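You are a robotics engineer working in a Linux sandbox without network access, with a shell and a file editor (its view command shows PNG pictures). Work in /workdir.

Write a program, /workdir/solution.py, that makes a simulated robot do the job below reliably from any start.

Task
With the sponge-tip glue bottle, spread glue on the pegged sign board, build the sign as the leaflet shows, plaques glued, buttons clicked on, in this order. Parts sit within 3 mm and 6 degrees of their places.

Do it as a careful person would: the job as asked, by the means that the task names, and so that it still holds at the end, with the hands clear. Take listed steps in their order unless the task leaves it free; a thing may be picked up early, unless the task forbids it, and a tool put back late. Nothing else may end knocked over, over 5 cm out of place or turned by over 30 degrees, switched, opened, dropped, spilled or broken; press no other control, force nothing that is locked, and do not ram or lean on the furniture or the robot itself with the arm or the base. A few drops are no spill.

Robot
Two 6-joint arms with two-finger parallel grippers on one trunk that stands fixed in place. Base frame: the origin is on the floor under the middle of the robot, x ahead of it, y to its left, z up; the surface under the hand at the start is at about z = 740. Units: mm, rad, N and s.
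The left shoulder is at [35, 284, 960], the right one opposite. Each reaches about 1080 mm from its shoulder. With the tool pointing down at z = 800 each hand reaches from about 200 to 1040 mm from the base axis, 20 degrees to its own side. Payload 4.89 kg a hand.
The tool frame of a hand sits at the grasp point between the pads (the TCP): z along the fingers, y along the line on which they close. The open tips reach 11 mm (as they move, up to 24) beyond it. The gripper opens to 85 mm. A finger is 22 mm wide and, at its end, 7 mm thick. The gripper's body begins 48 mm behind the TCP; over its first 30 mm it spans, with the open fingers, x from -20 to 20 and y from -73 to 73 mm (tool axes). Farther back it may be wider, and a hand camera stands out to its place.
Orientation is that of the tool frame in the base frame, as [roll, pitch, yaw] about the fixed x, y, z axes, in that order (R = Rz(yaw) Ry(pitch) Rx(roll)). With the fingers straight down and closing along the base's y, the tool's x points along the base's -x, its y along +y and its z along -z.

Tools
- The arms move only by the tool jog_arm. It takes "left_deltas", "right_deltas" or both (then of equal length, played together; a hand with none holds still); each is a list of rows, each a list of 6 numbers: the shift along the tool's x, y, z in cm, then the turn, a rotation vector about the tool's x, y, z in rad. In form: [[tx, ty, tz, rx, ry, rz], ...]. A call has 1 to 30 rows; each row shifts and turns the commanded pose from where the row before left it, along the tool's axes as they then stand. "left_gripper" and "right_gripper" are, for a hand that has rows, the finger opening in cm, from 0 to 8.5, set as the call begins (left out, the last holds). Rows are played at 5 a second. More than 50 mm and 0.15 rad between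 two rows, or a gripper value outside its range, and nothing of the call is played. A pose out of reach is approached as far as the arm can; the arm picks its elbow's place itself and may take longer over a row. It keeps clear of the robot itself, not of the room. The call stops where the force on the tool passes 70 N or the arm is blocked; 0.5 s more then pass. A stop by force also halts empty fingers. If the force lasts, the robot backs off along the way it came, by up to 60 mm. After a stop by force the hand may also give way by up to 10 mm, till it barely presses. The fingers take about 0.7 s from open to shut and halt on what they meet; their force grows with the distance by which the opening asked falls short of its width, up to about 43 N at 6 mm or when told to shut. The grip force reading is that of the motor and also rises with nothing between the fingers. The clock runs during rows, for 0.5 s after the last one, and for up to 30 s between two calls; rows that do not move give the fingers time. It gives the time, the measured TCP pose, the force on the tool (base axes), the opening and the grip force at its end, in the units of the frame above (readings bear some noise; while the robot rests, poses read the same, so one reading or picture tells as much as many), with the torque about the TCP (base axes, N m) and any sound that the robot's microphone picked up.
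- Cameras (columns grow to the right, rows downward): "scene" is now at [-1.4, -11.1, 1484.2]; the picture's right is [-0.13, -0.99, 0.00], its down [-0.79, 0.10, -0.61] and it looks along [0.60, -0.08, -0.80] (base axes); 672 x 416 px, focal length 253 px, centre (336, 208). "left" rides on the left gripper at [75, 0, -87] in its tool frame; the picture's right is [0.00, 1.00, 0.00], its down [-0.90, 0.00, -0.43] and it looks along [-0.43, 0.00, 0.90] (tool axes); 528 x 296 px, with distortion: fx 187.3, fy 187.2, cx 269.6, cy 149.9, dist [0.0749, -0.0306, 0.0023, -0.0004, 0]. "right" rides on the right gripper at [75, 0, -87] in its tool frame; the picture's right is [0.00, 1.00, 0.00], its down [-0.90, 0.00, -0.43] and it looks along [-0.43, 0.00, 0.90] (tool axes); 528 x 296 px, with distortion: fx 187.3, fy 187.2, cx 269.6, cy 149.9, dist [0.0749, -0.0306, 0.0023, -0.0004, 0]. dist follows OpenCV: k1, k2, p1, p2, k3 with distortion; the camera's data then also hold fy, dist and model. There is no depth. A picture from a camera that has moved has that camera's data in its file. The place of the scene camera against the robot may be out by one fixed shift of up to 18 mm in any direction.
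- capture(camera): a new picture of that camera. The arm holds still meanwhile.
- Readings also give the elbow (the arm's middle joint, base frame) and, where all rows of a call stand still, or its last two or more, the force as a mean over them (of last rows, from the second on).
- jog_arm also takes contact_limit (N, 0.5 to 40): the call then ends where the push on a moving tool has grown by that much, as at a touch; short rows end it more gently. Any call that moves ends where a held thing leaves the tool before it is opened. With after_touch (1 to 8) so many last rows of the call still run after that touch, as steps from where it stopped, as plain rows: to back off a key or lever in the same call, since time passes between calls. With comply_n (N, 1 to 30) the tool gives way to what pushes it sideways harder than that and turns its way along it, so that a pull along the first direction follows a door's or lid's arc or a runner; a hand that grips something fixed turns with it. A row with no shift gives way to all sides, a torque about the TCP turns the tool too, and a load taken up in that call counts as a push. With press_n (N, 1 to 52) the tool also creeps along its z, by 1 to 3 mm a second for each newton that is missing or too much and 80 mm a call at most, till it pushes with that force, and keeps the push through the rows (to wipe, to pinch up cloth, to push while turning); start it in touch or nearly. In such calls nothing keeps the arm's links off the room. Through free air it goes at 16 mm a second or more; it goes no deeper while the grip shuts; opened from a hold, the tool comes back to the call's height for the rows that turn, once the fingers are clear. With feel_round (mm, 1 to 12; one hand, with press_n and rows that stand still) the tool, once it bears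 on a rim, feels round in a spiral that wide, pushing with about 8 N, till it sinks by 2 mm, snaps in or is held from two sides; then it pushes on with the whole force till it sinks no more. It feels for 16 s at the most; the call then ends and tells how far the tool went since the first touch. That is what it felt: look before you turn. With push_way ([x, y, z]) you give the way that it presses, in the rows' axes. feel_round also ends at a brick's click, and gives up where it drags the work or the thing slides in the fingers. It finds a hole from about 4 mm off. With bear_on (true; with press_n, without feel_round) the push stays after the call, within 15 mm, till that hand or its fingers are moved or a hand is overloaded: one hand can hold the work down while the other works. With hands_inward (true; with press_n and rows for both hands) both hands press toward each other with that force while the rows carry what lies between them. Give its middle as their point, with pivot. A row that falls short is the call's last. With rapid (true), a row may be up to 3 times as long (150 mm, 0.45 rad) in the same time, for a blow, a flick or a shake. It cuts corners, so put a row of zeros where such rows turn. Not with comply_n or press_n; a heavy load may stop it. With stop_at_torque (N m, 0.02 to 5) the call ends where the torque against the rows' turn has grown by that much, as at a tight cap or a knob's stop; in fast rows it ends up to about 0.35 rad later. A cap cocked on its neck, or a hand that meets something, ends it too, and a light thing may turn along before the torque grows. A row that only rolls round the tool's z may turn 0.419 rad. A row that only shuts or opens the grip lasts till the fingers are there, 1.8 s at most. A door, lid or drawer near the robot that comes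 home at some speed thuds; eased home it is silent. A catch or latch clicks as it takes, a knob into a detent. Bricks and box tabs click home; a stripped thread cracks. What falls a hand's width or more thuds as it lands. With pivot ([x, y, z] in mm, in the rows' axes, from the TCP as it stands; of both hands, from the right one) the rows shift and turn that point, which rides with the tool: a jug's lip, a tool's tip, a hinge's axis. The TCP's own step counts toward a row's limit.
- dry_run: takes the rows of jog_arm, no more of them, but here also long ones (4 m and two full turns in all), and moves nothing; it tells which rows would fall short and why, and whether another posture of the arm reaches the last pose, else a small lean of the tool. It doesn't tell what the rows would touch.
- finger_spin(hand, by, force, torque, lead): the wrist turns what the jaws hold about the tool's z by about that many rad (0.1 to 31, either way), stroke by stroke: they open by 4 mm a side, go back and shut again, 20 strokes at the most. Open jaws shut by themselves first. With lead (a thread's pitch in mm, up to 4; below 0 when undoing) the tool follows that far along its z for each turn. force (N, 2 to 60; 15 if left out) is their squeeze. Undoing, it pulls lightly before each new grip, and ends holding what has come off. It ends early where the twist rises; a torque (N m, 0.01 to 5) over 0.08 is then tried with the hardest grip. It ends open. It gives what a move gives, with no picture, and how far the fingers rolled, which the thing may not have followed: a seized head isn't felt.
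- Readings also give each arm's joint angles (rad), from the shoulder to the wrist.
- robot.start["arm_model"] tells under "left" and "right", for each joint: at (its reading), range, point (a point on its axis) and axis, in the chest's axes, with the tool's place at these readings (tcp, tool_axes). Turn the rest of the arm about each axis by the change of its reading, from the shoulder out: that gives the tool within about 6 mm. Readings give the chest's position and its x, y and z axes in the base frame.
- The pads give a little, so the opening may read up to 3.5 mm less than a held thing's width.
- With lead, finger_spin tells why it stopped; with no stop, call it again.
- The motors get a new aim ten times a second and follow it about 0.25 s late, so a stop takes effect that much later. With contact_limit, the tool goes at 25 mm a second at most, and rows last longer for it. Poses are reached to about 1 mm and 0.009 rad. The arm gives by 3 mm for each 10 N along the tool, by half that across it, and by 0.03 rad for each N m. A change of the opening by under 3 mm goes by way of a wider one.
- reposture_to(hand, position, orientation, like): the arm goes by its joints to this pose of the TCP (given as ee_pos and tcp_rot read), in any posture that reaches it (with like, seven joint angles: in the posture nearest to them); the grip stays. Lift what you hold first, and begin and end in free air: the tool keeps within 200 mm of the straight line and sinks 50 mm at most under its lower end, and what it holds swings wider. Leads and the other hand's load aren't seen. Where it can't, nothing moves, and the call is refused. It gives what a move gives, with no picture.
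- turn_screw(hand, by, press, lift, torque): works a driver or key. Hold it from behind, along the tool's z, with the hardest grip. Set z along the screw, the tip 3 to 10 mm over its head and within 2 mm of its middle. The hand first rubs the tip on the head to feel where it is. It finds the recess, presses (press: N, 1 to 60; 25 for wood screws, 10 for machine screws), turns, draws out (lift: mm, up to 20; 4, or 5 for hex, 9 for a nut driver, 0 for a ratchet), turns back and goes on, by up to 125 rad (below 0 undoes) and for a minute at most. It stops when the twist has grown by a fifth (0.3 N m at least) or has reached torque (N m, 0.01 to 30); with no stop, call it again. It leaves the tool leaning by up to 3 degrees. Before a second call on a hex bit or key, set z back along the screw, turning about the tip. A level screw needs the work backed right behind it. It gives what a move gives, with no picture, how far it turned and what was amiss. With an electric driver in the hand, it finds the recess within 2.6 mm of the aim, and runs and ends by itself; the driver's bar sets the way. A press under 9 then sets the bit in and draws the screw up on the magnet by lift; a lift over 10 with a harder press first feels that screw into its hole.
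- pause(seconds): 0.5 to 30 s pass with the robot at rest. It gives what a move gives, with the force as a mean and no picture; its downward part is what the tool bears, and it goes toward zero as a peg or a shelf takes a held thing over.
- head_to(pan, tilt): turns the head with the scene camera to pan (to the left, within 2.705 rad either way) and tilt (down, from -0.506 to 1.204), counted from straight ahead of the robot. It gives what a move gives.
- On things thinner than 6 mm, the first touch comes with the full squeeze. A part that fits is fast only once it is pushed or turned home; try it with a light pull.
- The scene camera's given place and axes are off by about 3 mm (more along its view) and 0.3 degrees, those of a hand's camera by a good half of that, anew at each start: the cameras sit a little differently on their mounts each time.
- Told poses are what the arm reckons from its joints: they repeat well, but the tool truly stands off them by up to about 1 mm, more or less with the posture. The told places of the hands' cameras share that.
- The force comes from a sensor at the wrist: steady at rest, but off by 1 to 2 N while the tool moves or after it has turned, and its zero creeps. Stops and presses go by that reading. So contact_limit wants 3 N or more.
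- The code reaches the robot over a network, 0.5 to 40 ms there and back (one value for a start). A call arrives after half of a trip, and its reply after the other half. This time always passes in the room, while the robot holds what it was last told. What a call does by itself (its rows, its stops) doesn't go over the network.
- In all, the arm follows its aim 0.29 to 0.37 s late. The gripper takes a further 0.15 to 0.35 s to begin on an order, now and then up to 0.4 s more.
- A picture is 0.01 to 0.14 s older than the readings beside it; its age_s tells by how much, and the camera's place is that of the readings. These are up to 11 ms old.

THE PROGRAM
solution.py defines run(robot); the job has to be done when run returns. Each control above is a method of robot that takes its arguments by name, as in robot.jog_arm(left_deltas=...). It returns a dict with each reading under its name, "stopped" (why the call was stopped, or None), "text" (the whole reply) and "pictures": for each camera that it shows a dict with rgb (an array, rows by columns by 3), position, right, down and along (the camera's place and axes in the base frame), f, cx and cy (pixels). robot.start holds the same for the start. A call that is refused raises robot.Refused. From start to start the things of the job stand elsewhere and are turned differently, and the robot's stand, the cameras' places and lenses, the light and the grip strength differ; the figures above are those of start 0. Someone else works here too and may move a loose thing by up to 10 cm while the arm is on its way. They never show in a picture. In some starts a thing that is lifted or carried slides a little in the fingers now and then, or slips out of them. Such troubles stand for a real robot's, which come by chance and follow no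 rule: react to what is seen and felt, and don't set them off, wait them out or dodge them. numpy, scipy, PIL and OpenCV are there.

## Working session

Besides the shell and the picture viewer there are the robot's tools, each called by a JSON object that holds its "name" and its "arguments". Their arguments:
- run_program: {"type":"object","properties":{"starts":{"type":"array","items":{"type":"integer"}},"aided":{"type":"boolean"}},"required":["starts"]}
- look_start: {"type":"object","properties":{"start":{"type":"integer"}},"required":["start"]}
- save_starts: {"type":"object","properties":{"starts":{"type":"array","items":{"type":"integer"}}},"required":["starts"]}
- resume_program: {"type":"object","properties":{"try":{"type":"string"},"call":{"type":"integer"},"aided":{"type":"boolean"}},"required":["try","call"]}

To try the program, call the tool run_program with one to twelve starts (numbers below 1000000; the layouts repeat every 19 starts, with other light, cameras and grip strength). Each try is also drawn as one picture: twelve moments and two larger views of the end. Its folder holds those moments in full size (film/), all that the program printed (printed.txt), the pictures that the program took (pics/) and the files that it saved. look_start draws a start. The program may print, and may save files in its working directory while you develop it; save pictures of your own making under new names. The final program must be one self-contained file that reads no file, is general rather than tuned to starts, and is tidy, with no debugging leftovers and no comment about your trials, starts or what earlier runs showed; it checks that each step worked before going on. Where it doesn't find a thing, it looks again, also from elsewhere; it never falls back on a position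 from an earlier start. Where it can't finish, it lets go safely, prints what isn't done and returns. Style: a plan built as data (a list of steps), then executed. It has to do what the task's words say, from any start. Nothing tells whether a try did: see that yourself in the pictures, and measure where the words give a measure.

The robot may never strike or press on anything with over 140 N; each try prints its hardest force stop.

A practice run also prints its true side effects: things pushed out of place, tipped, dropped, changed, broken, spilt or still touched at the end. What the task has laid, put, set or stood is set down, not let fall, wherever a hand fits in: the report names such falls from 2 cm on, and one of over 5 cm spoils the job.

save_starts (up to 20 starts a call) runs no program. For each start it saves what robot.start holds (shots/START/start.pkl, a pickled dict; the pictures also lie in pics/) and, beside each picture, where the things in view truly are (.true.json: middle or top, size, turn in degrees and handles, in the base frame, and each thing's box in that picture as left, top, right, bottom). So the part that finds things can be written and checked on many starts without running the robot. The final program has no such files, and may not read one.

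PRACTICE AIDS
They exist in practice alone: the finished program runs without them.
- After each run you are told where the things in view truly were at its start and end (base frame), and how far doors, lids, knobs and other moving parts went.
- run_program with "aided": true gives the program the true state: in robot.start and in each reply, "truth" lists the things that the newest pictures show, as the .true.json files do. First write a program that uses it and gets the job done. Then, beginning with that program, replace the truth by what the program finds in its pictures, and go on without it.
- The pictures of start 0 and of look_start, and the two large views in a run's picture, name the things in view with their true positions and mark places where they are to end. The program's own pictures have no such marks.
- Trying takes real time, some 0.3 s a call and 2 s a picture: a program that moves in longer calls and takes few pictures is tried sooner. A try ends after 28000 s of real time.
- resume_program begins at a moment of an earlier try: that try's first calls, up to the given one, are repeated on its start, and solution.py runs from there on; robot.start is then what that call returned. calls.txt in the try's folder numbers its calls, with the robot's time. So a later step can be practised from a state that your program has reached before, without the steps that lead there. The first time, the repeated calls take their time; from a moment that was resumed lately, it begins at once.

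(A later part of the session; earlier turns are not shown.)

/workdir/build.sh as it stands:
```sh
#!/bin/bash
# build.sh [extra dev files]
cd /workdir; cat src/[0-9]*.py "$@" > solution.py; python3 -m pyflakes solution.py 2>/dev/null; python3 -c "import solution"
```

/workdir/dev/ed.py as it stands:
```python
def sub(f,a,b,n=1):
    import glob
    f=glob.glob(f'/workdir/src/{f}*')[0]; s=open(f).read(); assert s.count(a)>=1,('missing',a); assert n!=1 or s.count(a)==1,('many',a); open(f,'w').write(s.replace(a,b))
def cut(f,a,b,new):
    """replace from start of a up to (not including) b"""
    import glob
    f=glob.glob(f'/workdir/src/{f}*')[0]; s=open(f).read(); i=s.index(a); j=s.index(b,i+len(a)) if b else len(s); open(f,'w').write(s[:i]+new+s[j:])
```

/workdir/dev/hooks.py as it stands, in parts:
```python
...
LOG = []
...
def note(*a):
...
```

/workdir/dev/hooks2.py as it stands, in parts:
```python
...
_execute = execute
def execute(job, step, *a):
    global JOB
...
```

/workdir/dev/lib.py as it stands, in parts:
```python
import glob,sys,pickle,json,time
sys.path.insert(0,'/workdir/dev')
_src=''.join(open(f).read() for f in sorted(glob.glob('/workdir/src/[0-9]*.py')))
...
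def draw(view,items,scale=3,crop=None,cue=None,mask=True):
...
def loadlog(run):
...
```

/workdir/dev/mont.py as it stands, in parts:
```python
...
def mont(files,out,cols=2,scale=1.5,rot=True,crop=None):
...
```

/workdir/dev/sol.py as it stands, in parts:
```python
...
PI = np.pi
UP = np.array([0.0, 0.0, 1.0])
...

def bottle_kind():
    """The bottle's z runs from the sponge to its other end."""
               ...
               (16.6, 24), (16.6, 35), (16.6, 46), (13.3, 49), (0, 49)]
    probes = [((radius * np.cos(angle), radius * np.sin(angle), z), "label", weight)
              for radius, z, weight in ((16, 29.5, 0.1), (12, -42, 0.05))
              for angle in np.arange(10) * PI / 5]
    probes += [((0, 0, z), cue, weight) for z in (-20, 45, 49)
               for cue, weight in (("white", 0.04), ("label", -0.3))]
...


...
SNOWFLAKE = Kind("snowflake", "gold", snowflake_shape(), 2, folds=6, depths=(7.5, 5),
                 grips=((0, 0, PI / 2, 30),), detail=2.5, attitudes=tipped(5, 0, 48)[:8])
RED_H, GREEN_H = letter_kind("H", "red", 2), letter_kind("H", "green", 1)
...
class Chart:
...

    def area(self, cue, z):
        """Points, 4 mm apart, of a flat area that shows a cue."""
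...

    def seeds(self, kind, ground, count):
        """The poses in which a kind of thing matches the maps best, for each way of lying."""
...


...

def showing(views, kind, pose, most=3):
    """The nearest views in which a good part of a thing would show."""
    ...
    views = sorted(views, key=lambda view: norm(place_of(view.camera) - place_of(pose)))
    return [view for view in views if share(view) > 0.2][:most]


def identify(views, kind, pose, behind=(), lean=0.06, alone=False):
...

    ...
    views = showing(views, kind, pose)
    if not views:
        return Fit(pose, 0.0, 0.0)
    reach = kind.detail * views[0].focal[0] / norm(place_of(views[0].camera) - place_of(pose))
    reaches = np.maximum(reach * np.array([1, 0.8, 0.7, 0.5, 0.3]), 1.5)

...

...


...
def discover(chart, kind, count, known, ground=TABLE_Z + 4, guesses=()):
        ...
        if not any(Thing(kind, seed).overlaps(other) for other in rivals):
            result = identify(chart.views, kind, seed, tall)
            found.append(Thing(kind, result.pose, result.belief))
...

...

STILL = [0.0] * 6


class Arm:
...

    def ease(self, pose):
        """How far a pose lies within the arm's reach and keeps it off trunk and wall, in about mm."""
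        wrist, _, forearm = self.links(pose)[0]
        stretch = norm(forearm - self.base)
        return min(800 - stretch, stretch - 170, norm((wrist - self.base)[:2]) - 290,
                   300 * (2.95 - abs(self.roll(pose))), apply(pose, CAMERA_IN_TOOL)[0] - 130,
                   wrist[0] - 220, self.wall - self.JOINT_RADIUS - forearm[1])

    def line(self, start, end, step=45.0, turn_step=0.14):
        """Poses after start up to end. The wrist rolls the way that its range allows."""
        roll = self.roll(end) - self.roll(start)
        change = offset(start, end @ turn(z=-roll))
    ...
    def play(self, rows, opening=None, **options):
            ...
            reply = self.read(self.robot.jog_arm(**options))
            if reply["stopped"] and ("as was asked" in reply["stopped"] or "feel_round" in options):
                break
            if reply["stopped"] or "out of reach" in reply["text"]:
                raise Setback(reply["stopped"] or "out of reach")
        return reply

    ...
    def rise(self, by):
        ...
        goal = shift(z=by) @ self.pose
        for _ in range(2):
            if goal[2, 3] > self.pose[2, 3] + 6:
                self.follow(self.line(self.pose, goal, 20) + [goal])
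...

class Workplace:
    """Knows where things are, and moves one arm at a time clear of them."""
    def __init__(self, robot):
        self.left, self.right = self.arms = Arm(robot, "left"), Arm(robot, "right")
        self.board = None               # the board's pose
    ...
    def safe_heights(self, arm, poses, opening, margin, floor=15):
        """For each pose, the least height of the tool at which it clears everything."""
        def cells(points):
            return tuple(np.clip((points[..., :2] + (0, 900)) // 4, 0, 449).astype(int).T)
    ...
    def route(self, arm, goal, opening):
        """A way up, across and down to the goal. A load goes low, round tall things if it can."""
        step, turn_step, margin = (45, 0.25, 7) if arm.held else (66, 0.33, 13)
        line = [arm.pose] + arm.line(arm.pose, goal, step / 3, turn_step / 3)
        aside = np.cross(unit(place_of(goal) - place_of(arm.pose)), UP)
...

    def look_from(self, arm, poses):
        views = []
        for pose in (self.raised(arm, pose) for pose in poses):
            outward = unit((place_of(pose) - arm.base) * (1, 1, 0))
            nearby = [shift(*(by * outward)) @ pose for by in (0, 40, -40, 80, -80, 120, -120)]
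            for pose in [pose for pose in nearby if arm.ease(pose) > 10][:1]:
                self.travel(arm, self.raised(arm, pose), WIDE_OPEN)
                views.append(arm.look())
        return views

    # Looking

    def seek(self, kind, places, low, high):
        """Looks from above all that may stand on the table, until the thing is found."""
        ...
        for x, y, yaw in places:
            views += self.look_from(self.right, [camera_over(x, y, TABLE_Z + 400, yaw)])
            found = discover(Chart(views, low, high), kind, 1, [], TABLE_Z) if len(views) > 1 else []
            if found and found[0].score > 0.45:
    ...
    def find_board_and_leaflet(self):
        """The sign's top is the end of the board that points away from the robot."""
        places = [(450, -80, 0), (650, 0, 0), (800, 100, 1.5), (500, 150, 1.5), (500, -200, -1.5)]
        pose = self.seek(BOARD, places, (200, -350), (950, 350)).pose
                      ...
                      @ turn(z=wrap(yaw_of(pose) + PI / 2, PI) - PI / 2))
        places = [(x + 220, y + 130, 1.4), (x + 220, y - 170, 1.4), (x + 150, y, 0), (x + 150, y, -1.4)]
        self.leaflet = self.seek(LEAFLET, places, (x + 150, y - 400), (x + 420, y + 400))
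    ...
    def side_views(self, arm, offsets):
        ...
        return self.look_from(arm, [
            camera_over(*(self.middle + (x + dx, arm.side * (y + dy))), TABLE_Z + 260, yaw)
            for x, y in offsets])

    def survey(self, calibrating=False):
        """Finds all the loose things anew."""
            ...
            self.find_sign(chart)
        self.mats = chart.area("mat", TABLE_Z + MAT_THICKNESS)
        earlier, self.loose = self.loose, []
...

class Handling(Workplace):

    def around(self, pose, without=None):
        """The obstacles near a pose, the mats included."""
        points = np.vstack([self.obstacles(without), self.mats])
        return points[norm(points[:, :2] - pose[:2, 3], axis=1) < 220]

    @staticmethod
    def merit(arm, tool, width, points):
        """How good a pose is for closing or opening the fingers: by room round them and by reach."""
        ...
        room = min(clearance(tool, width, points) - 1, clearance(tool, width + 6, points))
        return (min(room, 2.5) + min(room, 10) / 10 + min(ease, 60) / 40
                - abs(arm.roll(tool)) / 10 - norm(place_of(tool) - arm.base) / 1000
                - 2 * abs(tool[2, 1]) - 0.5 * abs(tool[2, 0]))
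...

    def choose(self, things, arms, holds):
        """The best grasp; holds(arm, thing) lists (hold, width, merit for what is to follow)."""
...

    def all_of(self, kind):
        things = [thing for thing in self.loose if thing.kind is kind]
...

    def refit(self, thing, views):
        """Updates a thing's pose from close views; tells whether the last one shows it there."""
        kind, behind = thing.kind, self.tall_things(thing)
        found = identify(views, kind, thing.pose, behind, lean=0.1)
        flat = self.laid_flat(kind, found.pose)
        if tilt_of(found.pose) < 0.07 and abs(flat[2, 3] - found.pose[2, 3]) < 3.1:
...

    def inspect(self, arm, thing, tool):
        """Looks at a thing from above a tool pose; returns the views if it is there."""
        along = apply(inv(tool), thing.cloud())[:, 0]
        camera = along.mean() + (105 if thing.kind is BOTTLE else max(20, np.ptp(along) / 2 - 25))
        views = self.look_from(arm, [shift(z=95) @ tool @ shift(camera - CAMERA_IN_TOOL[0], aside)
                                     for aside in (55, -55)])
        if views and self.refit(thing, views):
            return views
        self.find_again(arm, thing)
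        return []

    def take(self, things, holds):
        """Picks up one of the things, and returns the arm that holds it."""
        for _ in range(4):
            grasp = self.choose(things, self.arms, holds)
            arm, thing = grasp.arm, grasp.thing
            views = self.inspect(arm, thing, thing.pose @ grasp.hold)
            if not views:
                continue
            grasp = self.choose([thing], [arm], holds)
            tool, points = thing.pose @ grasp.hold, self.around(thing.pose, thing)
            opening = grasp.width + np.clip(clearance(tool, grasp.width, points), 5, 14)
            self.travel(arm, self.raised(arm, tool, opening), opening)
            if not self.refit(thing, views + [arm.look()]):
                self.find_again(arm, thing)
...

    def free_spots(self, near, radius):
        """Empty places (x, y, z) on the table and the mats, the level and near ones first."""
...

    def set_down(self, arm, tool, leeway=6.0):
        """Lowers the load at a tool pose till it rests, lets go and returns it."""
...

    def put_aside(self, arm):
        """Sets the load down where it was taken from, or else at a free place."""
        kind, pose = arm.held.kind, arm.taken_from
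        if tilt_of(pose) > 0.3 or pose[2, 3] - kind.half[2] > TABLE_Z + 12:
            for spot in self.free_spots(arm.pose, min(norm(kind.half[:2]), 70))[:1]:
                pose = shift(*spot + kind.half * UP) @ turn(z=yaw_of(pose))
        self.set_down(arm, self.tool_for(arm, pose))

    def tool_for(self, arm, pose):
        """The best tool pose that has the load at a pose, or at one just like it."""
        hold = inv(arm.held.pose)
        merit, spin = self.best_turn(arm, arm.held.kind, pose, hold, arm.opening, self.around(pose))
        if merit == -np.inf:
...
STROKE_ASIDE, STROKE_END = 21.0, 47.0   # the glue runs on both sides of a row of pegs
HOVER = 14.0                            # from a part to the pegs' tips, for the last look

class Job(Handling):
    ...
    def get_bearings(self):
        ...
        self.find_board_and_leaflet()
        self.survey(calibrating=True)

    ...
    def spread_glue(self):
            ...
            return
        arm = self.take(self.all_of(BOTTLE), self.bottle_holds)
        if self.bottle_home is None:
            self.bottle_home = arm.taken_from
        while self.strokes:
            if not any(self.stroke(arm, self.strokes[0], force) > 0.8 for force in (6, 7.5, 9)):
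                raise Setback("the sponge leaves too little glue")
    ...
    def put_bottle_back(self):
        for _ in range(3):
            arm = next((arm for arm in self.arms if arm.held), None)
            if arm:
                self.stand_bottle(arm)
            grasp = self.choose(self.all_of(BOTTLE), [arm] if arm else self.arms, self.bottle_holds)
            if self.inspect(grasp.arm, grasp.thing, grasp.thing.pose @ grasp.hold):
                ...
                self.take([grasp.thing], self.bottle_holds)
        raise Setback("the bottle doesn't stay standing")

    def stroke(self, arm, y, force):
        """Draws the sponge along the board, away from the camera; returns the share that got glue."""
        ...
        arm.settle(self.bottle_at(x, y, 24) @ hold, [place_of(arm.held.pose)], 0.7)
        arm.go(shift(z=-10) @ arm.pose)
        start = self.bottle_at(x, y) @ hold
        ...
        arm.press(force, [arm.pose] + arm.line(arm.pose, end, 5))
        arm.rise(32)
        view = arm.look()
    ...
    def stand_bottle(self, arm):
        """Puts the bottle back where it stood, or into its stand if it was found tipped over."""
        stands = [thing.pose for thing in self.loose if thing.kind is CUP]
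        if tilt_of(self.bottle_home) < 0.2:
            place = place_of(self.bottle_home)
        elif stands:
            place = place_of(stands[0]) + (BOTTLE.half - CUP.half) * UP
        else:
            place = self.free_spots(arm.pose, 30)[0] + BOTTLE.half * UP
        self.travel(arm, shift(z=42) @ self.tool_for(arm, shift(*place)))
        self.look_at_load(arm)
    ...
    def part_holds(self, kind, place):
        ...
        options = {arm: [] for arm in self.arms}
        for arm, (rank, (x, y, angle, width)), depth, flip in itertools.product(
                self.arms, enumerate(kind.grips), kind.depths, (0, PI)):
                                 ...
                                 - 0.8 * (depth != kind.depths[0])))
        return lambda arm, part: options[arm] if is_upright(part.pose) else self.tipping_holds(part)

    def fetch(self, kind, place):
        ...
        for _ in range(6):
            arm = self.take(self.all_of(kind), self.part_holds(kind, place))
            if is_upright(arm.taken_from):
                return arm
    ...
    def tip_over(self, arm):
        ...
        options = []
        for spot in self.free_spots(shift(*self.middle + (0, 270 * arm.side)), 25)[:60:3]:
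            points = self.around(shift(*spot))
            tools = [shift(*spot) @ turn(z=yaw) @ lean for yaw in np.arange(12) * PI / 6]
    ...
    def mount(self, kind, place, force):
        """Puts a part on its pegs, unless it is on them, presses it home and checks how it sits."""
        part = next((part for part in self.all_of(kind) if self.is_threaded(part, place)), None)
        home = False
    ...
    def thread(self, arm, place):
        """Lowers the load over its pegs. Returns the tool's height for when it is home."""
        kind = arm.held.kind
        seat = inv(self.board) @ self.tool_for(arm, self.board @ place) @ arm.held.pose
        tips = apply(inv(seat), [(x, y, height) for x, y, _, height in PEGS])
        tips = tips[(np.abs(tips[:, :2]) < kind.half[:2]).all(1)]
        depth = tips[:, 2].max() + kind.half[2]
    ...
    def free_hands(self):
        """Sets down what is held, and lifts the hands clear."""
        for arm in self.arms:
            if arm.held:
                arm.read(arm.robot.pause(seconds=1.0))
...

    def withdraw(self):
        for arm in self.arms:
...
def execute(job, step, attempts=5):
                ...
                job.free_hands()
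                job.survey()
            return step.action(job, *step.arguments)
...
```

View /workdir/v/a.png

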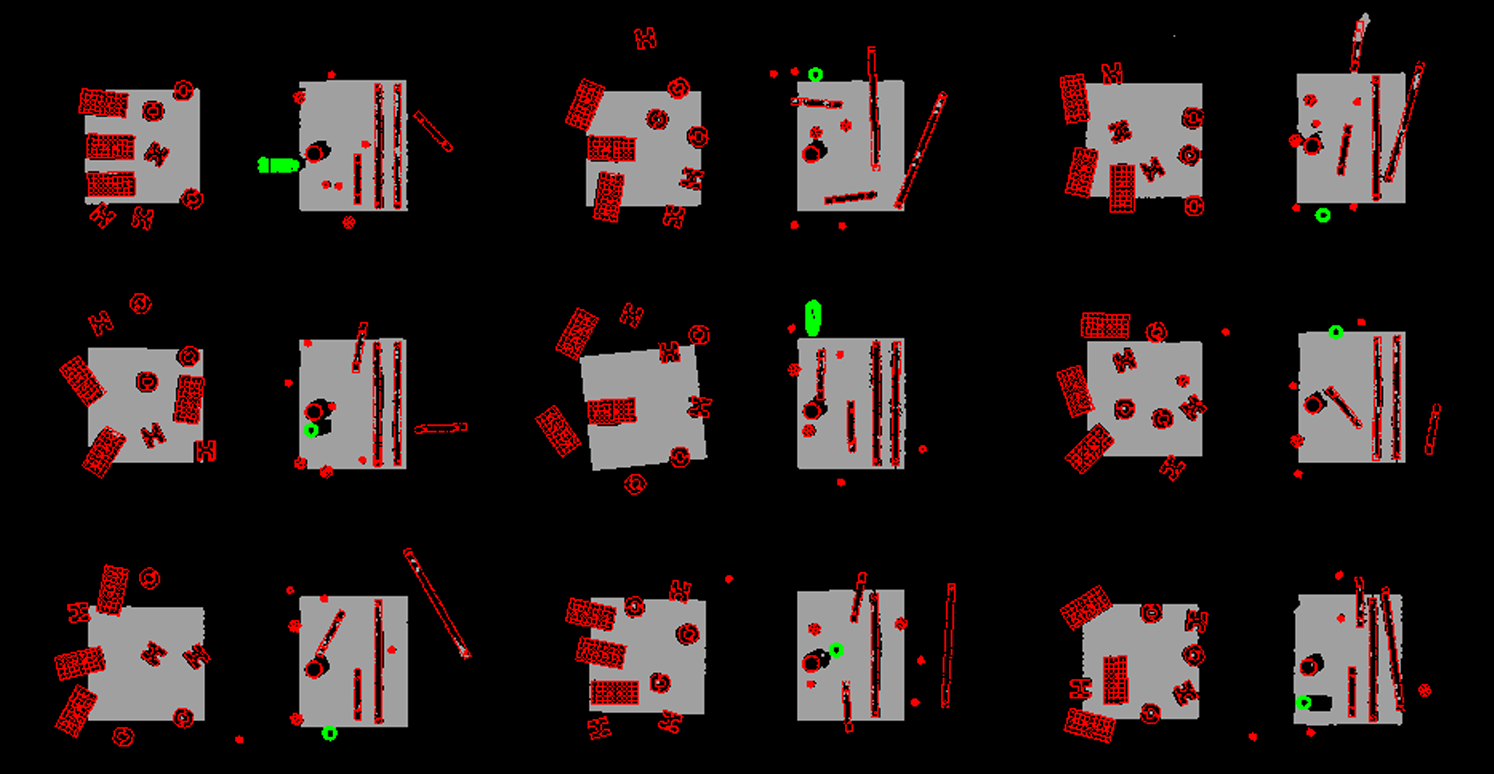

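```bash
cd /workdir && cp -r src dev/src_v1 && cat > /tmp/e.py <<'E'
import sys; sys.path.insert(0,'/workdir/dev')
from ed import *
cut('50','    def area(self','    def seeds','''    def rectangles(self, cue, z):
        """Points, 4 mm apart, that fill the large, partly covered rectangles that show a cue."""
        mask = np.uint8(self.layer(cue, z)[self.BORDER:-self.BORDER, self.BORDER:-self.BORDER] > 0.5)
        for operation, size in ((cv2.MORPH_OPEN, 3), (cv2.MORPH_CLOSE, 23), (cv2.MORPH_OPEN, 31)):
            mask = cv2.morphologyEx(mask, operation, np.ones((size, size)))
        filled = np.zeros_like(mask)
        for outline in cv2.findContours(mask, cv2.RETR_EXTERNAL, cv2.CHAIN_APPROX_SIMPLE)[0]:
            if cv2.contourArea(outline) * self.CELL ** 2 > 150 ** 2:
                cv2.fillConvexPoly(filled, np.int32(cv2.boxPoints(cv2.minAreaRect(outline))), 1)
        points = self.grid[::2, ::2][filled[::2, ::2] > 0]
        return np.c_[points, np.full(len(points), z)]

''')
sub('70','chart.area("mat"','chart.rectangles("mat"')

# arm
cut('60','    def ease(self','    def line(','''    def ease(self, pose):
        """How far, in about mm, a pose is within reach and keeps off trunk, other arm and wall."""
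        wrist, _, forearm = self.links(pose)[0]
        stretch = norm(forearm - self.base)
        across = np.clip((-self.side * wrist[1] - 120) / 2, 0, 35)
        return min(800 - stretch, stretch - 170, norm((wrist - self.base)[:2]) - 285,
                   300 * (2.95 - abs(self.roll(pose))), apply(pose, CAMERA_IN_TOOL)[0] - 140,
                   pose[0, 3] - 73 * abs(pose[0, 1]) - 60 * pose[0, 2] - 160,
                   wrist[0] - 220 - across, self.wall - self.JOINT_RADIUS - forearm[1])

''')
sub('60','''            if reply["stopped"] and ("as was asked" in reply["stopped"] or "feel_round" in options):
                break
            if reply["stopped"] or "out of reach" in reply["text"]:
                raise Setback(reply["stopped"] or "out of reach")
''','''            stop = reply["stopped"] or ""
            if "as was asked" in stop or "feel_round" in options or ("held" in stop and not self.held):
                break
            if stop or "out of reach" in reply["text"]:
                raise Setback(stop or "a pose is out of reach")
''')
sub('60','''        for _ in range(2):
            if goal[2, 3]''','''        for _ in range(3):
            if goal[2, 3]''')

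# table
sub('70','''class Workplace:''','''def relief(points, floor=TABLE_Z):
    """A map of the points' heights, to be indexed with cells."""
    heights = np.full((450, 450), floor, np.float32)
    np.maximum.at(heights, cells(points), points[:, 2])
    return heights


def cells(points):
    indices = np.clip((points[..., :2] + (0, 900)) // 4, 0, 449).astype(int)
    return indices[..., 0], indices[..., 1]


class Workplace:''')
cut('70','        def cells(points):','        body = ','''        heights = cv2.dilate(relief(self.obstacles(), TABLE_Z + floor),
                             cv2.getStructuringElement(cv2.MORPH_ELLIPSE, (9, 9)))
''')
sub('70','''        step, turn_step, margin = (45, 0.25, 7) if arm.held else (66, 0.33, 13)
''','''        step, turn_step = (45, 0.25) if arm.held else (66, 0.33)
        margin = 12 + (min(arm.held.kind.half.max() / 5, 12) if arm.held else 0)
''')
cut('70','    def look_from(self','    # Looking','''    def look_from(self, arm, poses):
        """Takes a view at each pose, or at the nearest one that the arm reaches with ease."""
        views = []
        for pose in (self.raised(arm, pose) for pose in poses):
            inward = unit(((520, 180 * arm.side, 0) - place_of(pose)) * (1, 1, 0))
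            nearby = (self.raised(arm, shift(*(by * inward)) @ pose) for by in range(0, 151, 25))
            pose = next((pose for pose in nearby if arm.ease(pose) > 10), None)
            if pose is not None:
                self.travel(arm, pose, WIDE_OPEN)
                views.append(arm.look())
        return views

''')
sub('70','''            views += self.look_from(self.right, [camera_over(x, y, TABLE_Z + 400, yaw)])
''','''            arm = self.left if y > 70 else self.right
            views += self.look_from(arm, [camera_over(x, y, TABLE_Z + 400, -arm.side * yaw)])
''')
sub('70','(500, -200, -1.5)]','(500, -200, 1.5)]')
sub('70','''[(x + 220, y + 130, 1.4), (x + 220, y - 170, 1.4), (x + 150, y, 0), (x + 150, y, -1.4)]''','''[(x + 220, y - 170, 1.4), (x + 220, 60, 1.4), (x + 150, y, 0), (x + 200, 150, 1.4)]''')
sub('70','TABLE_Z + 260, yaw)','TABLE_Z + 260, -arm.side * yaw)')

# hands
sub('80','''class Handling(Workplace):
''','''class Handling(Workplace):

    def __init__(self, robot):
        super().__init__(robot)
        self.last_grasp = None      # (arm, tool pose)
        self.failed_grasps = []
''')
sub('80','''        return (min(room, 2.5) + min''','''        if room < -3:
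            return -np.inf
        return (min(room, 2.5) + min''')
cut('80','    def choose(self','    def all_of','''    def best_grasp(self, things, arms, holds):
        """The best grasp, if any; holds(arm, thing) lists (hold, width, merit for what follows)."""
        grasps = []
        for arm, thing in itertools.product(arms, things):
            points = self.around(thing.pose, thing)
            for hold, width, later in holds(arm, thing):
                if later > -np.inf:
                    merit, spin = self.best_turn(arm, thing.kind, thing.pose, hold, width, points)
                    grasps.append(Grasp(merit + later, arm, thing, spin @ hold, width))
        return max((grasp for grasp in grasps if grasp.merit > -np.inf),
                   key=lambda grasp: grasp.merit, default=None)

    def choose(self, things, arms, holds):
        grasp = self.best_grasp(things, arms, holds)
        if grasp is None:
            raise Setback(f"no hand can get at the {things[0].kind.name}")
        self.last_grasp = grasp.arm, grasp.thing.pose @ grasp.hold
        return grasp

''')
sub('80','''    @staticmethod
    def merit(arm, tool''','''    def merit(self, arm, tool''')
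sub('80','''        return (min(room, 2.5) + min(room, 10) / 10 + min(ease, 60) / 40
''','''        failures = sum(hand is arm and norm(offset(pose, tool) / (12, 12, 12, 0.4, 0.4, 0.4)) < 1
                       for hand, pose in self.failed_grasps if gap(pose, tool) < 12)
        return (min(room, 2.5) + min(room, 10) / 10 + min(ease, 60) / 40 - 1.5 * failures
''')
cut('80','    def refit(self','        flat = self.laid_flat','''    def refit(self, thing, views):
        """Updates a thing's pose from close views; tells whether the last one shows it there."""
        kind, behind = thing.kind, self.tall_things(thing)
        found = identify(views, kind, thing.pose, behind, lean=0.1)
''')
cut('80','    def inspect(self','            tool, points = thing.pose','''    def inspect(self, arm, thing, tool):
        """Looks at a thing from both sides above a tool pose; returns the views that have it in sight."""
        along = apply(inv(tool), thing.cloud())[:, 0]
        camera = along.mean() + (105 if thing.kind is BOTTLE else max(20, np.ptp(along) / 2 - 25))
        views = self.look_from(arm, [shift(z=95) @ tool @ shift(camera - CAMERA_IN_TOOL[0], aside)
                                     for aside in (55, -55)])
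        return [view for view in views if showing([view], thing.kind, thing.pose, least=0.45)]

    def take(self, things, holds):
        """Picks up one of the things, and returns the arm that holds it."""
        for _ in range(5):
            if self.best_grasp(things, self.arms, holds) is None:
                self.drag_out(things)
                continue
            grasp = self.choose(things, self.arms, holds)
            arm, thing = grasp.arm, grasp.thing
            views = self.inspect(arm, thing, thing.pose @ grasp.hold)
            if views and not self.refit(thing, views):
                self.find_again(arm, thing)
                continue
            grasp = self.best_grasp([thing], [arm], holds)
            if grasp is None:
                continue
''')
cut('80','    def free_spots(self','    def set_down','''    def room_and_ground(self, without=None):
        """Maps of the distance to the nearest thing, and of the height of table and mats."""
        free = np.uint8(relief(self.obstacles(without), 0) == 0)
        ground = cv2.morphologyEx(relief(self.mats), cv2.MORPH_CLOSE, np.ones((3, 3)))
        return 4 * cv2.distanceTransform(free, cv2.DIST_L2, 5), ground

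    def free_places(self, kind, lies, near, room_wanted=40):
        """Poses in which a thing would rest in one of the ways; level, roomy and near ones first."""
        room, ground = self.room_and_ground()
        edges = cv2.morphologyEx(ground, cv2.MORPH_GRADIENT, np.ones((5, 5)))
        steps = np.array(list(itertools.product(range(-600, 601, 15), repeat=2)))
        spots = near[:2, 3] + steps
        spots = spots[(np.abs(spots - self.middle - (30, 0)) < (180, 480)).all(1) | ~steps.any(1)]
        places = []
        for lie in lies:
            cloud = apply(lie, kind.cloud)
            points = spots[:, None] + cloud[::3, :2]
            overhang = np.maximum(self.middle[0] - 190 - points[..., 0].min(1), 0)
            least_room = room[cells(points)].min(1)
            costs = (norm(spots - near[:2, 3], axis=1) + 50 * edges[cells(points)].max(1)
                     + 10 * overhang - 15 * np.minimum(least_room, room_wanted))
            heights = ground[cells(points)].max(1) - cloud[:, 2].min()
            places += [(costs[i], shift(*spots[i], heights[i]) @ lie) for i in np.flatnonzero(least_room > 6)]
        return [pose for _, pose in sorted(places, key=lambda place: place[0])]

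    def drag_out(self, things):
        """Slides a thing that no hand can pinch toward open space, with the shut fingers on its top."""
        def touches(arm, thing):
            cloud, move = thing.cloud(), self.way_out(thing)
            top = shift(*thing.pose[:2, 3], np.percentile(cloud[:, 2], 85))
            points = self.around(move @ top, thing)
            for yaw, pitch in itertools.product(np.arange(12) * PI / 6, (0, 0.3, -0.3, 0.6, -0.6)):
                tool = (top @ turn(z=yaw) @ turn(y=pitch) @ shift(-11 * np.sign(pitch), 0, tip_reach(0))
                        @ FINGERS_DOWN)
                yield min(self.merit(arm, pose, 0, points) for pose in (tool, move @ tool)), tool, move
        (merit, tool, move), arm, thing = max(
            ((touch, arm, thing) for arm in self.arms for thing in things for touch in touches(arm, thing)),
            key=lambda option: option[0][0])
        if merit == -np.inf or (thing.kind is BOTTLE and is_upright(thing.pose)):
            raise Setback(f"no hand can get at the {thing.kind.name}")
        self.last_grasp = arm, tool
        self.travel(arm, self.raised(arm, tool, 30), 30)
        if self.refit(thing, [arm.look()]):
            arm.grip(0)
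            if arm.touch_down(arm.pose[2, 3] - tool[2, 3] + 8, 4, step=3):
                arm.press(8, [arm.pose] * 2 + arm.line(arm.pose, move @ arm.pose, 3))
                thing.pose = move @ thing.pose
            arm.rise(30)
        self.find_again(arm, thing)

    def way_out(self, thing):
        """A shift that takes a thing toward easy reach, clear of others and not against a mat's edge."""
        room, ground = self.room_and_ground(thing)
        cloud = thing.cloud()
        easy = shift(max(self.middle[0], 450), self.middle[1] + 200 * np.sign(thing.pose[1, 3] - self.middle[1]))

        def worth(move):
            path = cloud + np.linspace(0.2, 1, 9)[:, None, None] * place_of(move)
            climbs = ground[cells(path)].max() > np.percentile(cloud[:, 2], 15) + 4
            return (min(room[cells(path[-1])].min(), 25) - 6 * (room[cells(path)].min(1) < 2).sum()
                    - 40 * climbs - 0.5 * gap(move @ thing.pose, easy))
        return max((shift(length * np.cos(angle), length * np.sin(angle))
                    for length in (35, 55, 75) for angle in np.arange(24) * PI / 12), key=worth)

''')
cut('80','    def put_aside(self','    def tool_for','''    def put_aside(self, arm):
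        """Sets the load down at a free place near where it lay, upright if the hand can."""
        kind, pose = arm.held.kind, arm.taken_from
        for lie in (turn(z=yaw_of(pose)), moved_to(pose, np.zeros(3))):
            lies = [turn(z=yaw) @ lie for yaw in np.arange(8) * PI / 4]
            for place in self.free_places(kind, lies, pose)[:400:5]:
                tool = place @ inv(arm.held.pose)
                if self.merit(arm, tool, arm.opening, self.around(place)) > 2:
                    return self.set_down(arm, tool)
        raise Setback(f"there is no room for the {kind.name}")

''')
sub('50','def showing(views, kind, pose, most=3):','def showing(views, kind, pose, least=0.2):')
sub('50','if share(view) > 0.2][:most]','if share(view) > least][:3]')

# job
sub('90','''            if not any(self.stroke(arm, self.strokes[0], force) > 0.8 for force in (6, 7.5, 9)):''','''            if not any(self.stroke(arm, self.strokes[0], force, speed) > 0.8 for force, speed in STROKE_WAYS):''')
sub('90','HOVER = 14.0  ','STROKE_WAYS = (7, 12), (9, 8), (11, 5)  # force and speed, for a first pass and for further ones\nHOVER = 14.0  ')
sub('90','def stroke(self, arm, y, force):','def stroke(self, arm, y, force, speed):')
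cut('90','        arm.go(shift(z=-10) @ arm.pose)','        arm.rise(32)','''        if not arm.touch_down(36, 3, step=3):
            raise Setback("the sponge didn't meet the board")
        arm.held.pose = inv(arm.pose) @ at_height(arm.pose @ arm.held.pose, self.bottle_at(x, y)[2, 3])
        end = shift(*(-2 * x * self.board[:3, 0])) @ arm.pose
        arm.press(force, [arm.pose] + arm.line(arm.pose, end, speed / ROWS_A_SECOND))
''')
sub('60','STILL = [0.0] * 6','STILL = [0.0] * 6\nROWS_A_SECOND = 5')
cut('90','        stands = [thing','        self.travel(arm, shift(z=42)','''        stands = [thing.pose for thing in self.loose if thing.kind is CUP]
        home = self.bottle_home
        place = self.free_places(BOTTLE, [np.eye(4)], home, room_wanted=8)[0]
        if stands and (tilt_of(home) > 0.2 or gap(place, home) > 46 or gap(stands[0], home) < 15):
            place = shift(z=BOTTLE.half[2] - CUP.half[2]) @ stands[0]
        place = place_of(place)
''')
cut('90','        for arm, (rank, (x, y, angle, width)), depth, flip','        return lambda arm','''        styles = [(depth, 0) for depth in kind.depths] + [(kind.depths[0], pitch) for pitch in PITCHES]
        for arm, (rank, (x, y, angle, width)), (depth, pitch), flip in itertools.product(
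                self.arms, enumerate(kind.grips), styles, (0, PI) if kind.folds == 2 else (0,)):
            hold = (shift(x, y, kind.half[2] - depth + 11 * abs(np.sin(pitch))) @ turn(z=angle + flip)
                    @ turn(y=pitch) @ shift(z=tip_reach(width)) @ FINGERS_DOWN)
            merit = self.best_turn(arm, kind, pose, hold, width, points)[0]
            unseen_end = kind is LONG_RAIL and hold[1, 0] * y <= 0
            options[arm].append((hold, width, merit - 0.4 * rank - 0.8 * unseen_end - 6 * abs(pitch)
                                 - 0.8 * (depth != kind.depths[0])))
''')
sub('90','HOVER = 14.0  ','PITCHES = 0.25, -0.25, 0.5, -0.5        # leans of the hand, for parts that are hard to reach\nHOVER = 14.0  ')
sub('90','''        for spot in self.free_spots(shift(*self.middle + (0, 270 * arm.side)), 25)[:60:3]:
''','''        kind = arm.held.kind
        for place in self.free_places(kind, [np.eye(4)], shift(*self.middle + (0, 270 * arm.side)))[:60:3]:
            spot = place_of(place) - kind.half * UP
''')
sub('90','''        """Sets down what is held, and lifts the hands clear."""
''','''        """Sets down what is held, and lifts the hands clear."""
        self.failed_grasps += [self.last_grasp] if self.last_grasp else []
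''')
E
python3 /tmp/e.py && cat > /tmp/a.py <<'E'
import sys; sys.path.insert(0,'/workdir/dev')
from lib import *
def mkjob(s,e):
    class R: start=pickle.load(open(f'shots/{s%19}/start.pkl','rb'))
    j=Job(R); K={k.name:k for k in LOOSE_KINDS}
    j.board,j.middle,j.mats=e['board'],e['middle'],e['mats']; j.leaflet=Thing(LEAFLET,e['leaflet']); j.left.wall=j.middle[1]+600
    j.loose=[Thing(K[n],p) for n,p in e['loose']]; j.mounted=[Thing(K[n],p) for n,p in e['mounted']]; return j
for s in (0,3,4,5,6,8,9,13,17):
    V,L=loadlog(f'015_start{s}'); j=mkjob(s,[e for k,e in L if k=='survey'][0]); o=[]; t0=time.time()
    b=j.all_of(BOTTLE)[0]; o.append('home %.0f'%gap(j.free_places(BOTTLE,[np.eye(4)],b.pose,8)[0],b.pose))
    if s in(0,6): b.pose=shift(z=33)@j.all_of(CUP)[0].pose
    for st in make_plan()[3:-1]:
        kind,place,_=st.arguments; g=j.best_grasp(j.all_of(kind),j.arms,j.part_holds(kind,place))
        th=g.thing if g else j.all_of(kind)[0]
        o.append(f'{kind.name[0]}{kind.name[-1]}:'+(f'{g.arm.hand[0]}{g.merit:.0f}'+(f'p{g.hold[2,0]:.1f}' if abs(g.hold[2,0])>.1 else '') if g else f'NONE{place_of(th.pose)}{place_of(j.way_out(th))}'))
        j.loose.remove(th); j.mounted.append(Thing(kind,place))
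    print(s,' '.join(o),'%.0fs'%(time.time()-t0))
E
sed -n '/^def mkjob/,/return j$/p' /tmp/a.py | sed 's#shots/#/workdir/shots/#' >> dev/lib.py; python3 /tmp/a.py
```

```text
0 home 76 pe:l8 pe:l8 pe:l8 se:r8 se:r8 rH:l8 gH:l8 rH:l8 rO:l8 gO:l8 rO:l9 sl:r8 sl:r8 ll:r8 ll:r8 bn:r8 bn:r8 bn:r7 bn:r1p1.0 23s
3 home 47 pe:l8 pe:l8 pe:l5p0.2 se:r8 se:r8 rH:l9 gH:l8 rH:l8 rO:l9 gO:l8 rO:l9 sl:l8 sl:r7 ll:r8 ll:r8 bn:r8 bn:r8 bn:l7 bn:r-2p1.0 23s
4 home 60 pe:r8 pe:l7 pe:l6 se:r8 se:r8 rH:l9 gH:l9 rH:l9 rO:l9 gO:l9 rO:l8 sl:r8 sl:r8 ll:r8 ll:r8 bn:r8 bn:r8 bn:r5p0.2 bn:r-8 22s
5 home 45 pe:l8 pe:l8 pe:l6 se:r8 se:r7 rH:l8 gH:l9 rH:l8 rO:l8 gO:l8 rO:r8 sl:r8 sl:r8 ll:r8 ll:r8 bn:r8 bn:r8 bn:r8 bn:r5p0.5 27s
6 home 47 pe:l8 pe:l6 pe:r6p-0.2 se:r8 se:r8 rH:l8 gH:l8 rH:l8 rO:l8 gO:l9 rO:r8 sl:r8 sl:r8 ll:r8 ll:r8 bn:r8 bn:l8 bn:r7 bn:r1p1.0 22s
8 home 42 pe:r8 pe:l6 pe:l6p-0.2 se:r8 se:l8 rH:l9 gH:l9 rH:l9 rO:l9 gO:l9 rO:l8 sl:r8 sl:r8 ll:r8 ll:r8 bn:l8 bn:r7 bn:r2p1.0 bn:r-2 22s
9 home 45 pe:l8 pe:l7 pe:l6p0.2 se:r8 se:r7 rH:l9 gH:l5p-0.2 rH:l9 rO:l9 gO:l9 rO:r7 sl:r8 sl:r8 ll:r8 ll:r8 bn:r8 bn:l8 bn:r8 bn:r8 25s
13 home 42 pe:l8 pe:l8 pe:r8 se:r8 se:r8 rH:l8 gH:r7 rH:l7p0.2 rO:l9 gO:l9 rO:l9 sl:l8 sl:r8 ll:r8 ll:r8 bn:r8 bn:l8 bn:r2p1.0 bn:l0p1.0 21sTraceback (most recent call last):
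  File "/tmp/a.py", line 13, in <module>
    kind,place,_=st.arguments; g=j.best_grasp(j.all_of(kind),j.arms,j.part_holds(kind,place))
                                              ~~~~~~~~^^^^^^
  File "/workdir/dev/sol.py", line 1252, in all_of
    raise Setback(f"no {kind.name} is in sight")
sol.Setback: no snowflake is in sight
```

```bash
cd /workdir && grep SURVEY runs/015_start17/trace.txt | sed 's/.*glue bottle/gb/' | cut -c1-330; cat > /tmp/b.py <<'E'
import sys; sys.path.insert(0,'/workdir/dev')
from lib import *
V,L=loadlog('015_start17'); e=[e for k,e in L if k=='survey'][0]; vs=V[e['views'][0]:e['views'][1]]
P=shift(531,-154,749); sv=showing(vs,SNOWFLAKE,P)
ch=Chart(vs,e['middle']-(260,600),e['middle']+(340,600))
for sd in ch.seeds(SNOWFLAKE,744,16):
    if gap(sd,P)<30:
        for lean in (.06,.15,.3):
            f=identify(vs,SNOWFLAKE,sd,lean=lean); print(place_of(sd),lean,place_of(f.pose),np.degrees(tilt_of(f.pose)),f.score,f.colour,f.seen)
mont([draw(v,[(SNOWFLAKE.shape,P)],scale=5,crop=(400,300),cue=c) for c in (None,'gold') for v in sv],'v/a.png',3,1)
E
rm -f v/a.png; python3 /tmp/b.py
```

```text
gb 0.49 [ 288. -183.  795.] t2; snowflake 0.40 [ 319. -486.  750.] t3; button 0.70 [ 499. -276.  751.] t1; button 0.69 [ 213. -200.  745.] t88; button 0.69 [204. -57. 746.] t89; button 0.66 [ 606. -272.  745.] t90 N 20
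gb 0.41 [ 288. -181.  795.] t0; snowflake 0.41 [ 320. -487.  752.] t1; snowflake 0.40 [ 531. -153.  750.] t7; button 0.71 [ 214. -201.  747.] t2; button 0.71 [204. -57. 745.] t90; button 0.69 [ 499. -277.  753.] t1; button 0.65 [ 607. -271.  744.] t90 N 21
gb 0.41 [ 288. -181.  795.] t1; snowflake 0.46 [ 531. -154.  749.] t17; snowflake 0.38 [ 318. -485.  750.] t1; button 0.74 [ 608. -272.  745.] t89; button 0.73 [ 499. -277.  753.] t2; button 0.72 [ 215. -201.  746.] t89; button 0.66 [203. -57. 747.] t1 N 21
gb 0.38 [ 287. -181.  796.] t0; snowflake 0.58 [ 531. -154.  749.] t19; snowflake 0.50 [ 319. -486.  746.] t1; button 0.75 [ 606. -272.  744.] t90; button 0.74 [ 214. -201.  747.] t1; button 0.69 [ 499. -276.  753.] t2; button 0.63 [204. -57. 745.] t88 N 21
gb 0.42 [ 287. -182.  795.] t0; snowflake 0.53 [ 319. -486.  746.] t1; snowflake 0.46 [ 531. -154.  749.] t19; button 0.73 [ 499. -277.  753.] t3; button 0.73 [204. -57. 745.] t90; button 0.69 [ 214. -201.  747.] t2; button 0.66 [ 606. -271.  744.] t90 N 21
[ 528.79 -161.82  749.  ] 0.06 [ 529.03 -157.44  752.08] 1.161524809211901 0.35484603645815543 0.3839265233781546 1.3477728248678527
[ 528.79 -161.82  749.  ] 0.15 [ 531.   -156.9   751.67] 6.463164509431918 0.2850532356977637 0.4099644810981479 1.3511667944803112
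[ 528.79 -161.82  749.  ] 0.3 [ 531.13 -156.81  754.05] 18.832109914331888 0.4926110411073081 0.41603484134045515 1.3454872499032071
```

View /workdir/v/a.png

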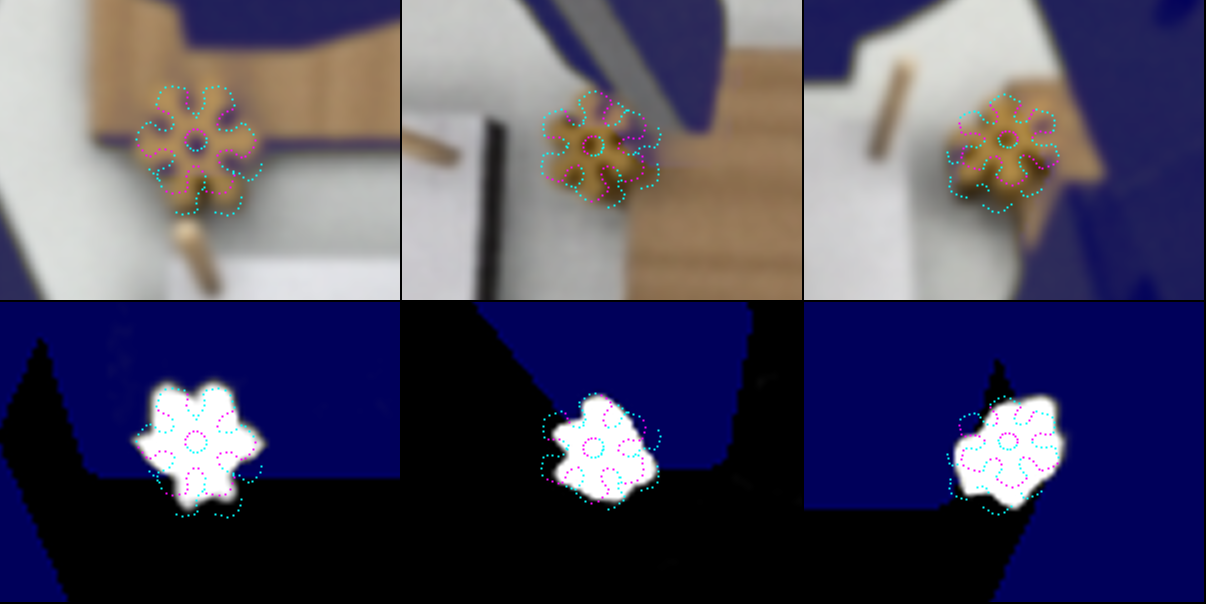

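```bash
cd /workdir && cat > /tmp/b.py <<'E'
import sys; sys.path.insert(0,'/workdir/dev')
from lib import *
K={k.name:k for k in LOOSE_KINDS}
for s in (0,3,4,5,6,8,9,13,17):
    V,L=loadlog(f'015_start{s}'); o=[]
    for e in [e for k,e in L if k=='survey'][:3]:
        if any(n=='snowflake' for n,p in e['mounted']): continue
        vs=V[e['views'][0]:e['views'][1]]; known=[Thing(K[n],p) for n,p in e['loose'] if n not in('snowflake','button')]
        ch=Chart(vs,e['middle']-(260,600),e['middle']+(340,600)); ch.blank([t for t in known if t.kind is not BOTTLE])
        o.append(' '.join(f'{t.score:.2f}@{t.pose[0,3]:.0f}t{np.degrees(tilt_of(t.pose)):.0f}' for t in discover(ch,SNOWFLAKE,3,known)))
    print(s,' | '.join(o))
E
python3 /tmp/b.py > /tmp/old.txt & sleep 3; cat > /tmp/e.py <<'E'
import sys; sys.path.insert(0,'/workdir/dev')
from ed import *
sub('40','''grips=((0, 0, PI / 2, 30),), detail=2.5, attitudes=tipped(5, 0, 48)[:8])''','''grips=((0, 0, PI / 2, 30),), detail=3, attitudes=tipped(5, 0, 1),
                 probes=ring(6, 2, "gold", 0.02) + ring(11, 2, "gold", 0.1) + ring(20, 2, "gold", -0.1),
                 lookalikes=lambda pose: [pose @ turn(z=step * PI / 12) for step in (-1, 1, 2)])''')
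sub('40','''def bottle_kind():''','''def ring(radius, z, cue, weight):
    return [((radius * np.cos(angle), radius * np.sin(angle), z), cue, weight)
            for angle in np.arange(10) * PI / 5]


def bottle_kind():''')
cut('40','    probes = [((radius * np.cos(angle)','    probes += ','''    probes = ring(16, 29.5, "label", 0.1) + ring(12, -42, "label", 0.05)
''')
sub('50','''            result = identify(chart.views, kind, seed, tall)''','''            result = identify(chart.views, kind, seed, tall, lean=0.15 if kind is SNOWFLAKE else 0.06)''')
E
python3 /tmp/e.py; python3 /tmp/b.py > /tmp/new.txt; wait; cat /tmp/old.txt; echo; cat /tmp/new.txt
```

```text
0 0.51@405t1 0.38@717t1
3 0.66@548t1 0.61@529t0 | 0.71@530t0 0.68@549t0 | 0.61@548t1 0.60@529t1
4 0.60@441t6 0.50@540t2
5 0.58@397t0 0.33@377t4 | 0.57@397t0 | 0.62@397t1 0.47@374t2
6 0.71@426t0 0.56@580t4 | 0.64@426t0 0.31@580t3 | 0.50@580t3 0.32@428t4
8 0.56@537t1 0.46@386t3 | 0.64@537t1 0.43@385t5 | 0.61@537t0 0.33@385t5
9 0.57@303t7 0.45@535t1 | 0.54@303t15 0.31@536t3 | 0.60@303t8 0.54@535t5
13 0.63@512t1 0.60@525t0 | 0.72@512t2 0.63@525t0 | 0.62@525t1 0.61@512t1
17 0.40@319t3 0.37@529t1 | 0.40@531t7 0.40@320t1 | 0.38@318t1 0.35@532t3

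0 0.52@405t2 0.41@717t9
3 0.66@548t1 0.62@529t0 | 0.71@530t0 0.68@549t0 | 0.61@548t1 0.60@529t2
4 0.57@441t6 0.51@540t3
5 0.61@398t1 0.54@376t17 0.31@599t1 | 0.59@397t1 0.55@376t18 | 0.58@397t3 0.41@375t5
6 0.72@426t0 0.59@579t15 | 0.64@426t1 0.38@580t11 | 0.60@426t1 0.60@580t14
8 0.61@386t20 0.57@537t1 | 0.64@537t1 0.48@386t12 | 0.61@537t0 0.49@386t22
9 0.64@303t12 0.50@536t6 | 0.58@303t16 0.42@536t7 | 0.63@303t14 0.60@536t13
13 0.63@512t1 0.62@525t1 | 0.73@512t2 0.64@525t0 | 0.64@525t2 0.61@512t1
17 0.44@319t9 0.36@532t4 | 0.52@319t3 0.35@531t4 | 0.42@532t8 0.38@318t1
```

```bash
cd /workdir && cat > /tmp/e.py <<'E'
import sys; sys.path.insert(0,'/workdir/dev')
from ed import *
sub('70','''    def survey(self, calibrating=False):''','''    def look_round(self, calibrating=False):
        """Surveys the table, and again from elsewhere while something is unaccounted for."""
        for attempt in range(2):
            self.survey(calibrating and not attempt)
            if len(self.loose + self.mounted) == sum(kind.count for kind in LOOSE_KINDS):
                break

    def survey(self, calibrating):''')
sub('90','self.survey(calibrating=True)','self.look_round(calibrating=True)')
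sub('90','job.survey()','job.look_round()')
cut('90','            grasp = self.choose(self.all_of(BOTTLE)','        raise Setback("the bottle doesn','''            bottle = self.all_of(BOTTLE)[0]
            if not is_upright(bottle.pose) or self.is_over_board(bottle):
                self.take([bottle], self.bottle_holds)
            elif arm is None or self.refit(bottle, self.inspect(arm, bottle, shift(z=-35) @ arm.pose)):
                return
            else:
                self.find_again(arm, bottle)
''')
sub('80','''        kind, behind = thing.kind, self.tall_things(thing)
''','''        if not views:
            return False
        kind, behind = thing.kind, self.tall_things(thing)
''')
sub('90','''        for _ in range(3):
            arm = next(''','''        for _ in range(5):
            arm = next(''')
sub('90','''        arm = self.take(self.all_of(BOTTLE), self.bottle_holds)
''','''        self.clear_board(BOTTLE)
        arm = self.take(self.all_of(BOTTLE), self.bottle_holds)
''')
sub('90','''    # Glue
''','''    def clear_board(self, wanted):
        """Takes off the board what has come to lie on it, but for the kind that is wanted next."""
        for thing in [thing for thing in self.loose if self.is_over_board(thing)]:
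            if thing.kind is BOTTLE and wanted is not BOTTLE:
                self.put_bottle_back()
            elif thing.kind is not wanted and thing.kind.grips:
                self.put_aside(self.take([thing], self.part_holds(thing.kind, shift(z=60))))

    # Glue
''')
sub('90','''            arm = self.take(self.all_of(kind), self.part_holds(kind, place))
''','''            parts = self.all_of(kind)
            arm = self.take(list(filter(self.is_over_board, parts)) or parts, self.part_holds(kind, place))
''')
sub('90','''        part = next((part for part in self.all_of(kind) if self.is_threaded''','''        self.clear_board(kind)
        part = next((part for part in self.all_of(kind) if self.is_threaded''')
cut('90','def execute(job','','''def execute(job, step, attempts=6):
    """Does a step, with a new look round after each setback. Returns the last one, if it fails."""
    trouble = None
    for attempt in range(attempts):
        try:
            if attempt and step.action is not Job.get_bearings:
                job.free_hands()
                job.look_round()
            return step.action(job, *step.arguments)
        except (Setback, job.robot.Refused) as setback:
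            trouble = setback
    return trouble


def run(robot):
    job, plan = Job(robot), make_plan()
    for done, step in enumerate(plan):
        trouble = execute(job, step)
        if trouble:
            for action in (Job.free_hands, Job.lower_loads, Job.withdraw):
                execute(job, Step("leave things safe", action), attempts=1)
            print(f"Stopped: {trouble}. Not done: {'; '.join(step.text for step in plan[done:])}.")
            return
    print("The sign is built.")
''')
sub('90','''    def withdraw(self):''','''    def lower_loads(self):
        """Sets down, right where it is, a load that found no better place."""
        for arm in self.arms:
            if arm.held:
                arm.touch_down(arm.pose[2, 3] - TABLE_Z, 4)
                self.let_go(arm, 10)

    def withdraw(self):''')
sub('70','''        self.left, self.right = self.arms''','''        self.robot = robot
        self.left, self.right = self.arms''')
E
python3 /tmp/e.py; cat > dev/x4.py <<'E'

def pull(j,y):
    a=j.left; tool=j.board@shift(0,y,8-6+tip_reach(58))@FINGERS_DOWN
    tool=max((tool,tool@turn(z=PI)),key=a.ease)
    j.travel(a,shift(z=35)@tool,66); a.settle(shift(z=25)@tool,[(0,0,20)],.6); a.touch_down(25,6,4); a.grip(0)
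    z=a.pose[2,3]; f0=a.reply['left_ft_force'][2]; out=[]
    for k in range(3):
        a.go(shift(z=2)@a.pose,contact_limit=20); r=a.read(a.robot.pause(seconds=.5)); out.append((float(round(a.pose[2,3]-z,1)),round(r['left_ft_force'][2]-f0,1)))
    v=a.look(); note('PULL',y,r['t'],out,[(t['centre'][2],t['tilt']) for t in LOG[-1][1]['truth'] if 'pegged' in t['name']])
    a.touch_down(8,8,1.5); a.grip(66); a.rise(35)
def bond(j):
    j.robot.pause(seconds=30)
    for y in (94,-94): pull(j,y)
def wait(j):
    x,y=j.middle; n=0
    if abs(x-541)<8 and abs(y+40)<8: n=8
    if abs(x-606)<8 and abs(y+33)<6: n=16
    if abs(x-478)<6 and abs(y+30)<6: n=4
    note('WAIT',n)
    for i in range(n): j.robot.pause(seconds=30)
_mp=make_plan
def make_plan():
    p=_mp(); return p[:3]+[Step('wait',wait)]+p[3:6]+[Step('bond',bond)]
E
./build.sh dev/hooks.py dev/hooks2.py dev/x4.py
```

```text
(no output)
```

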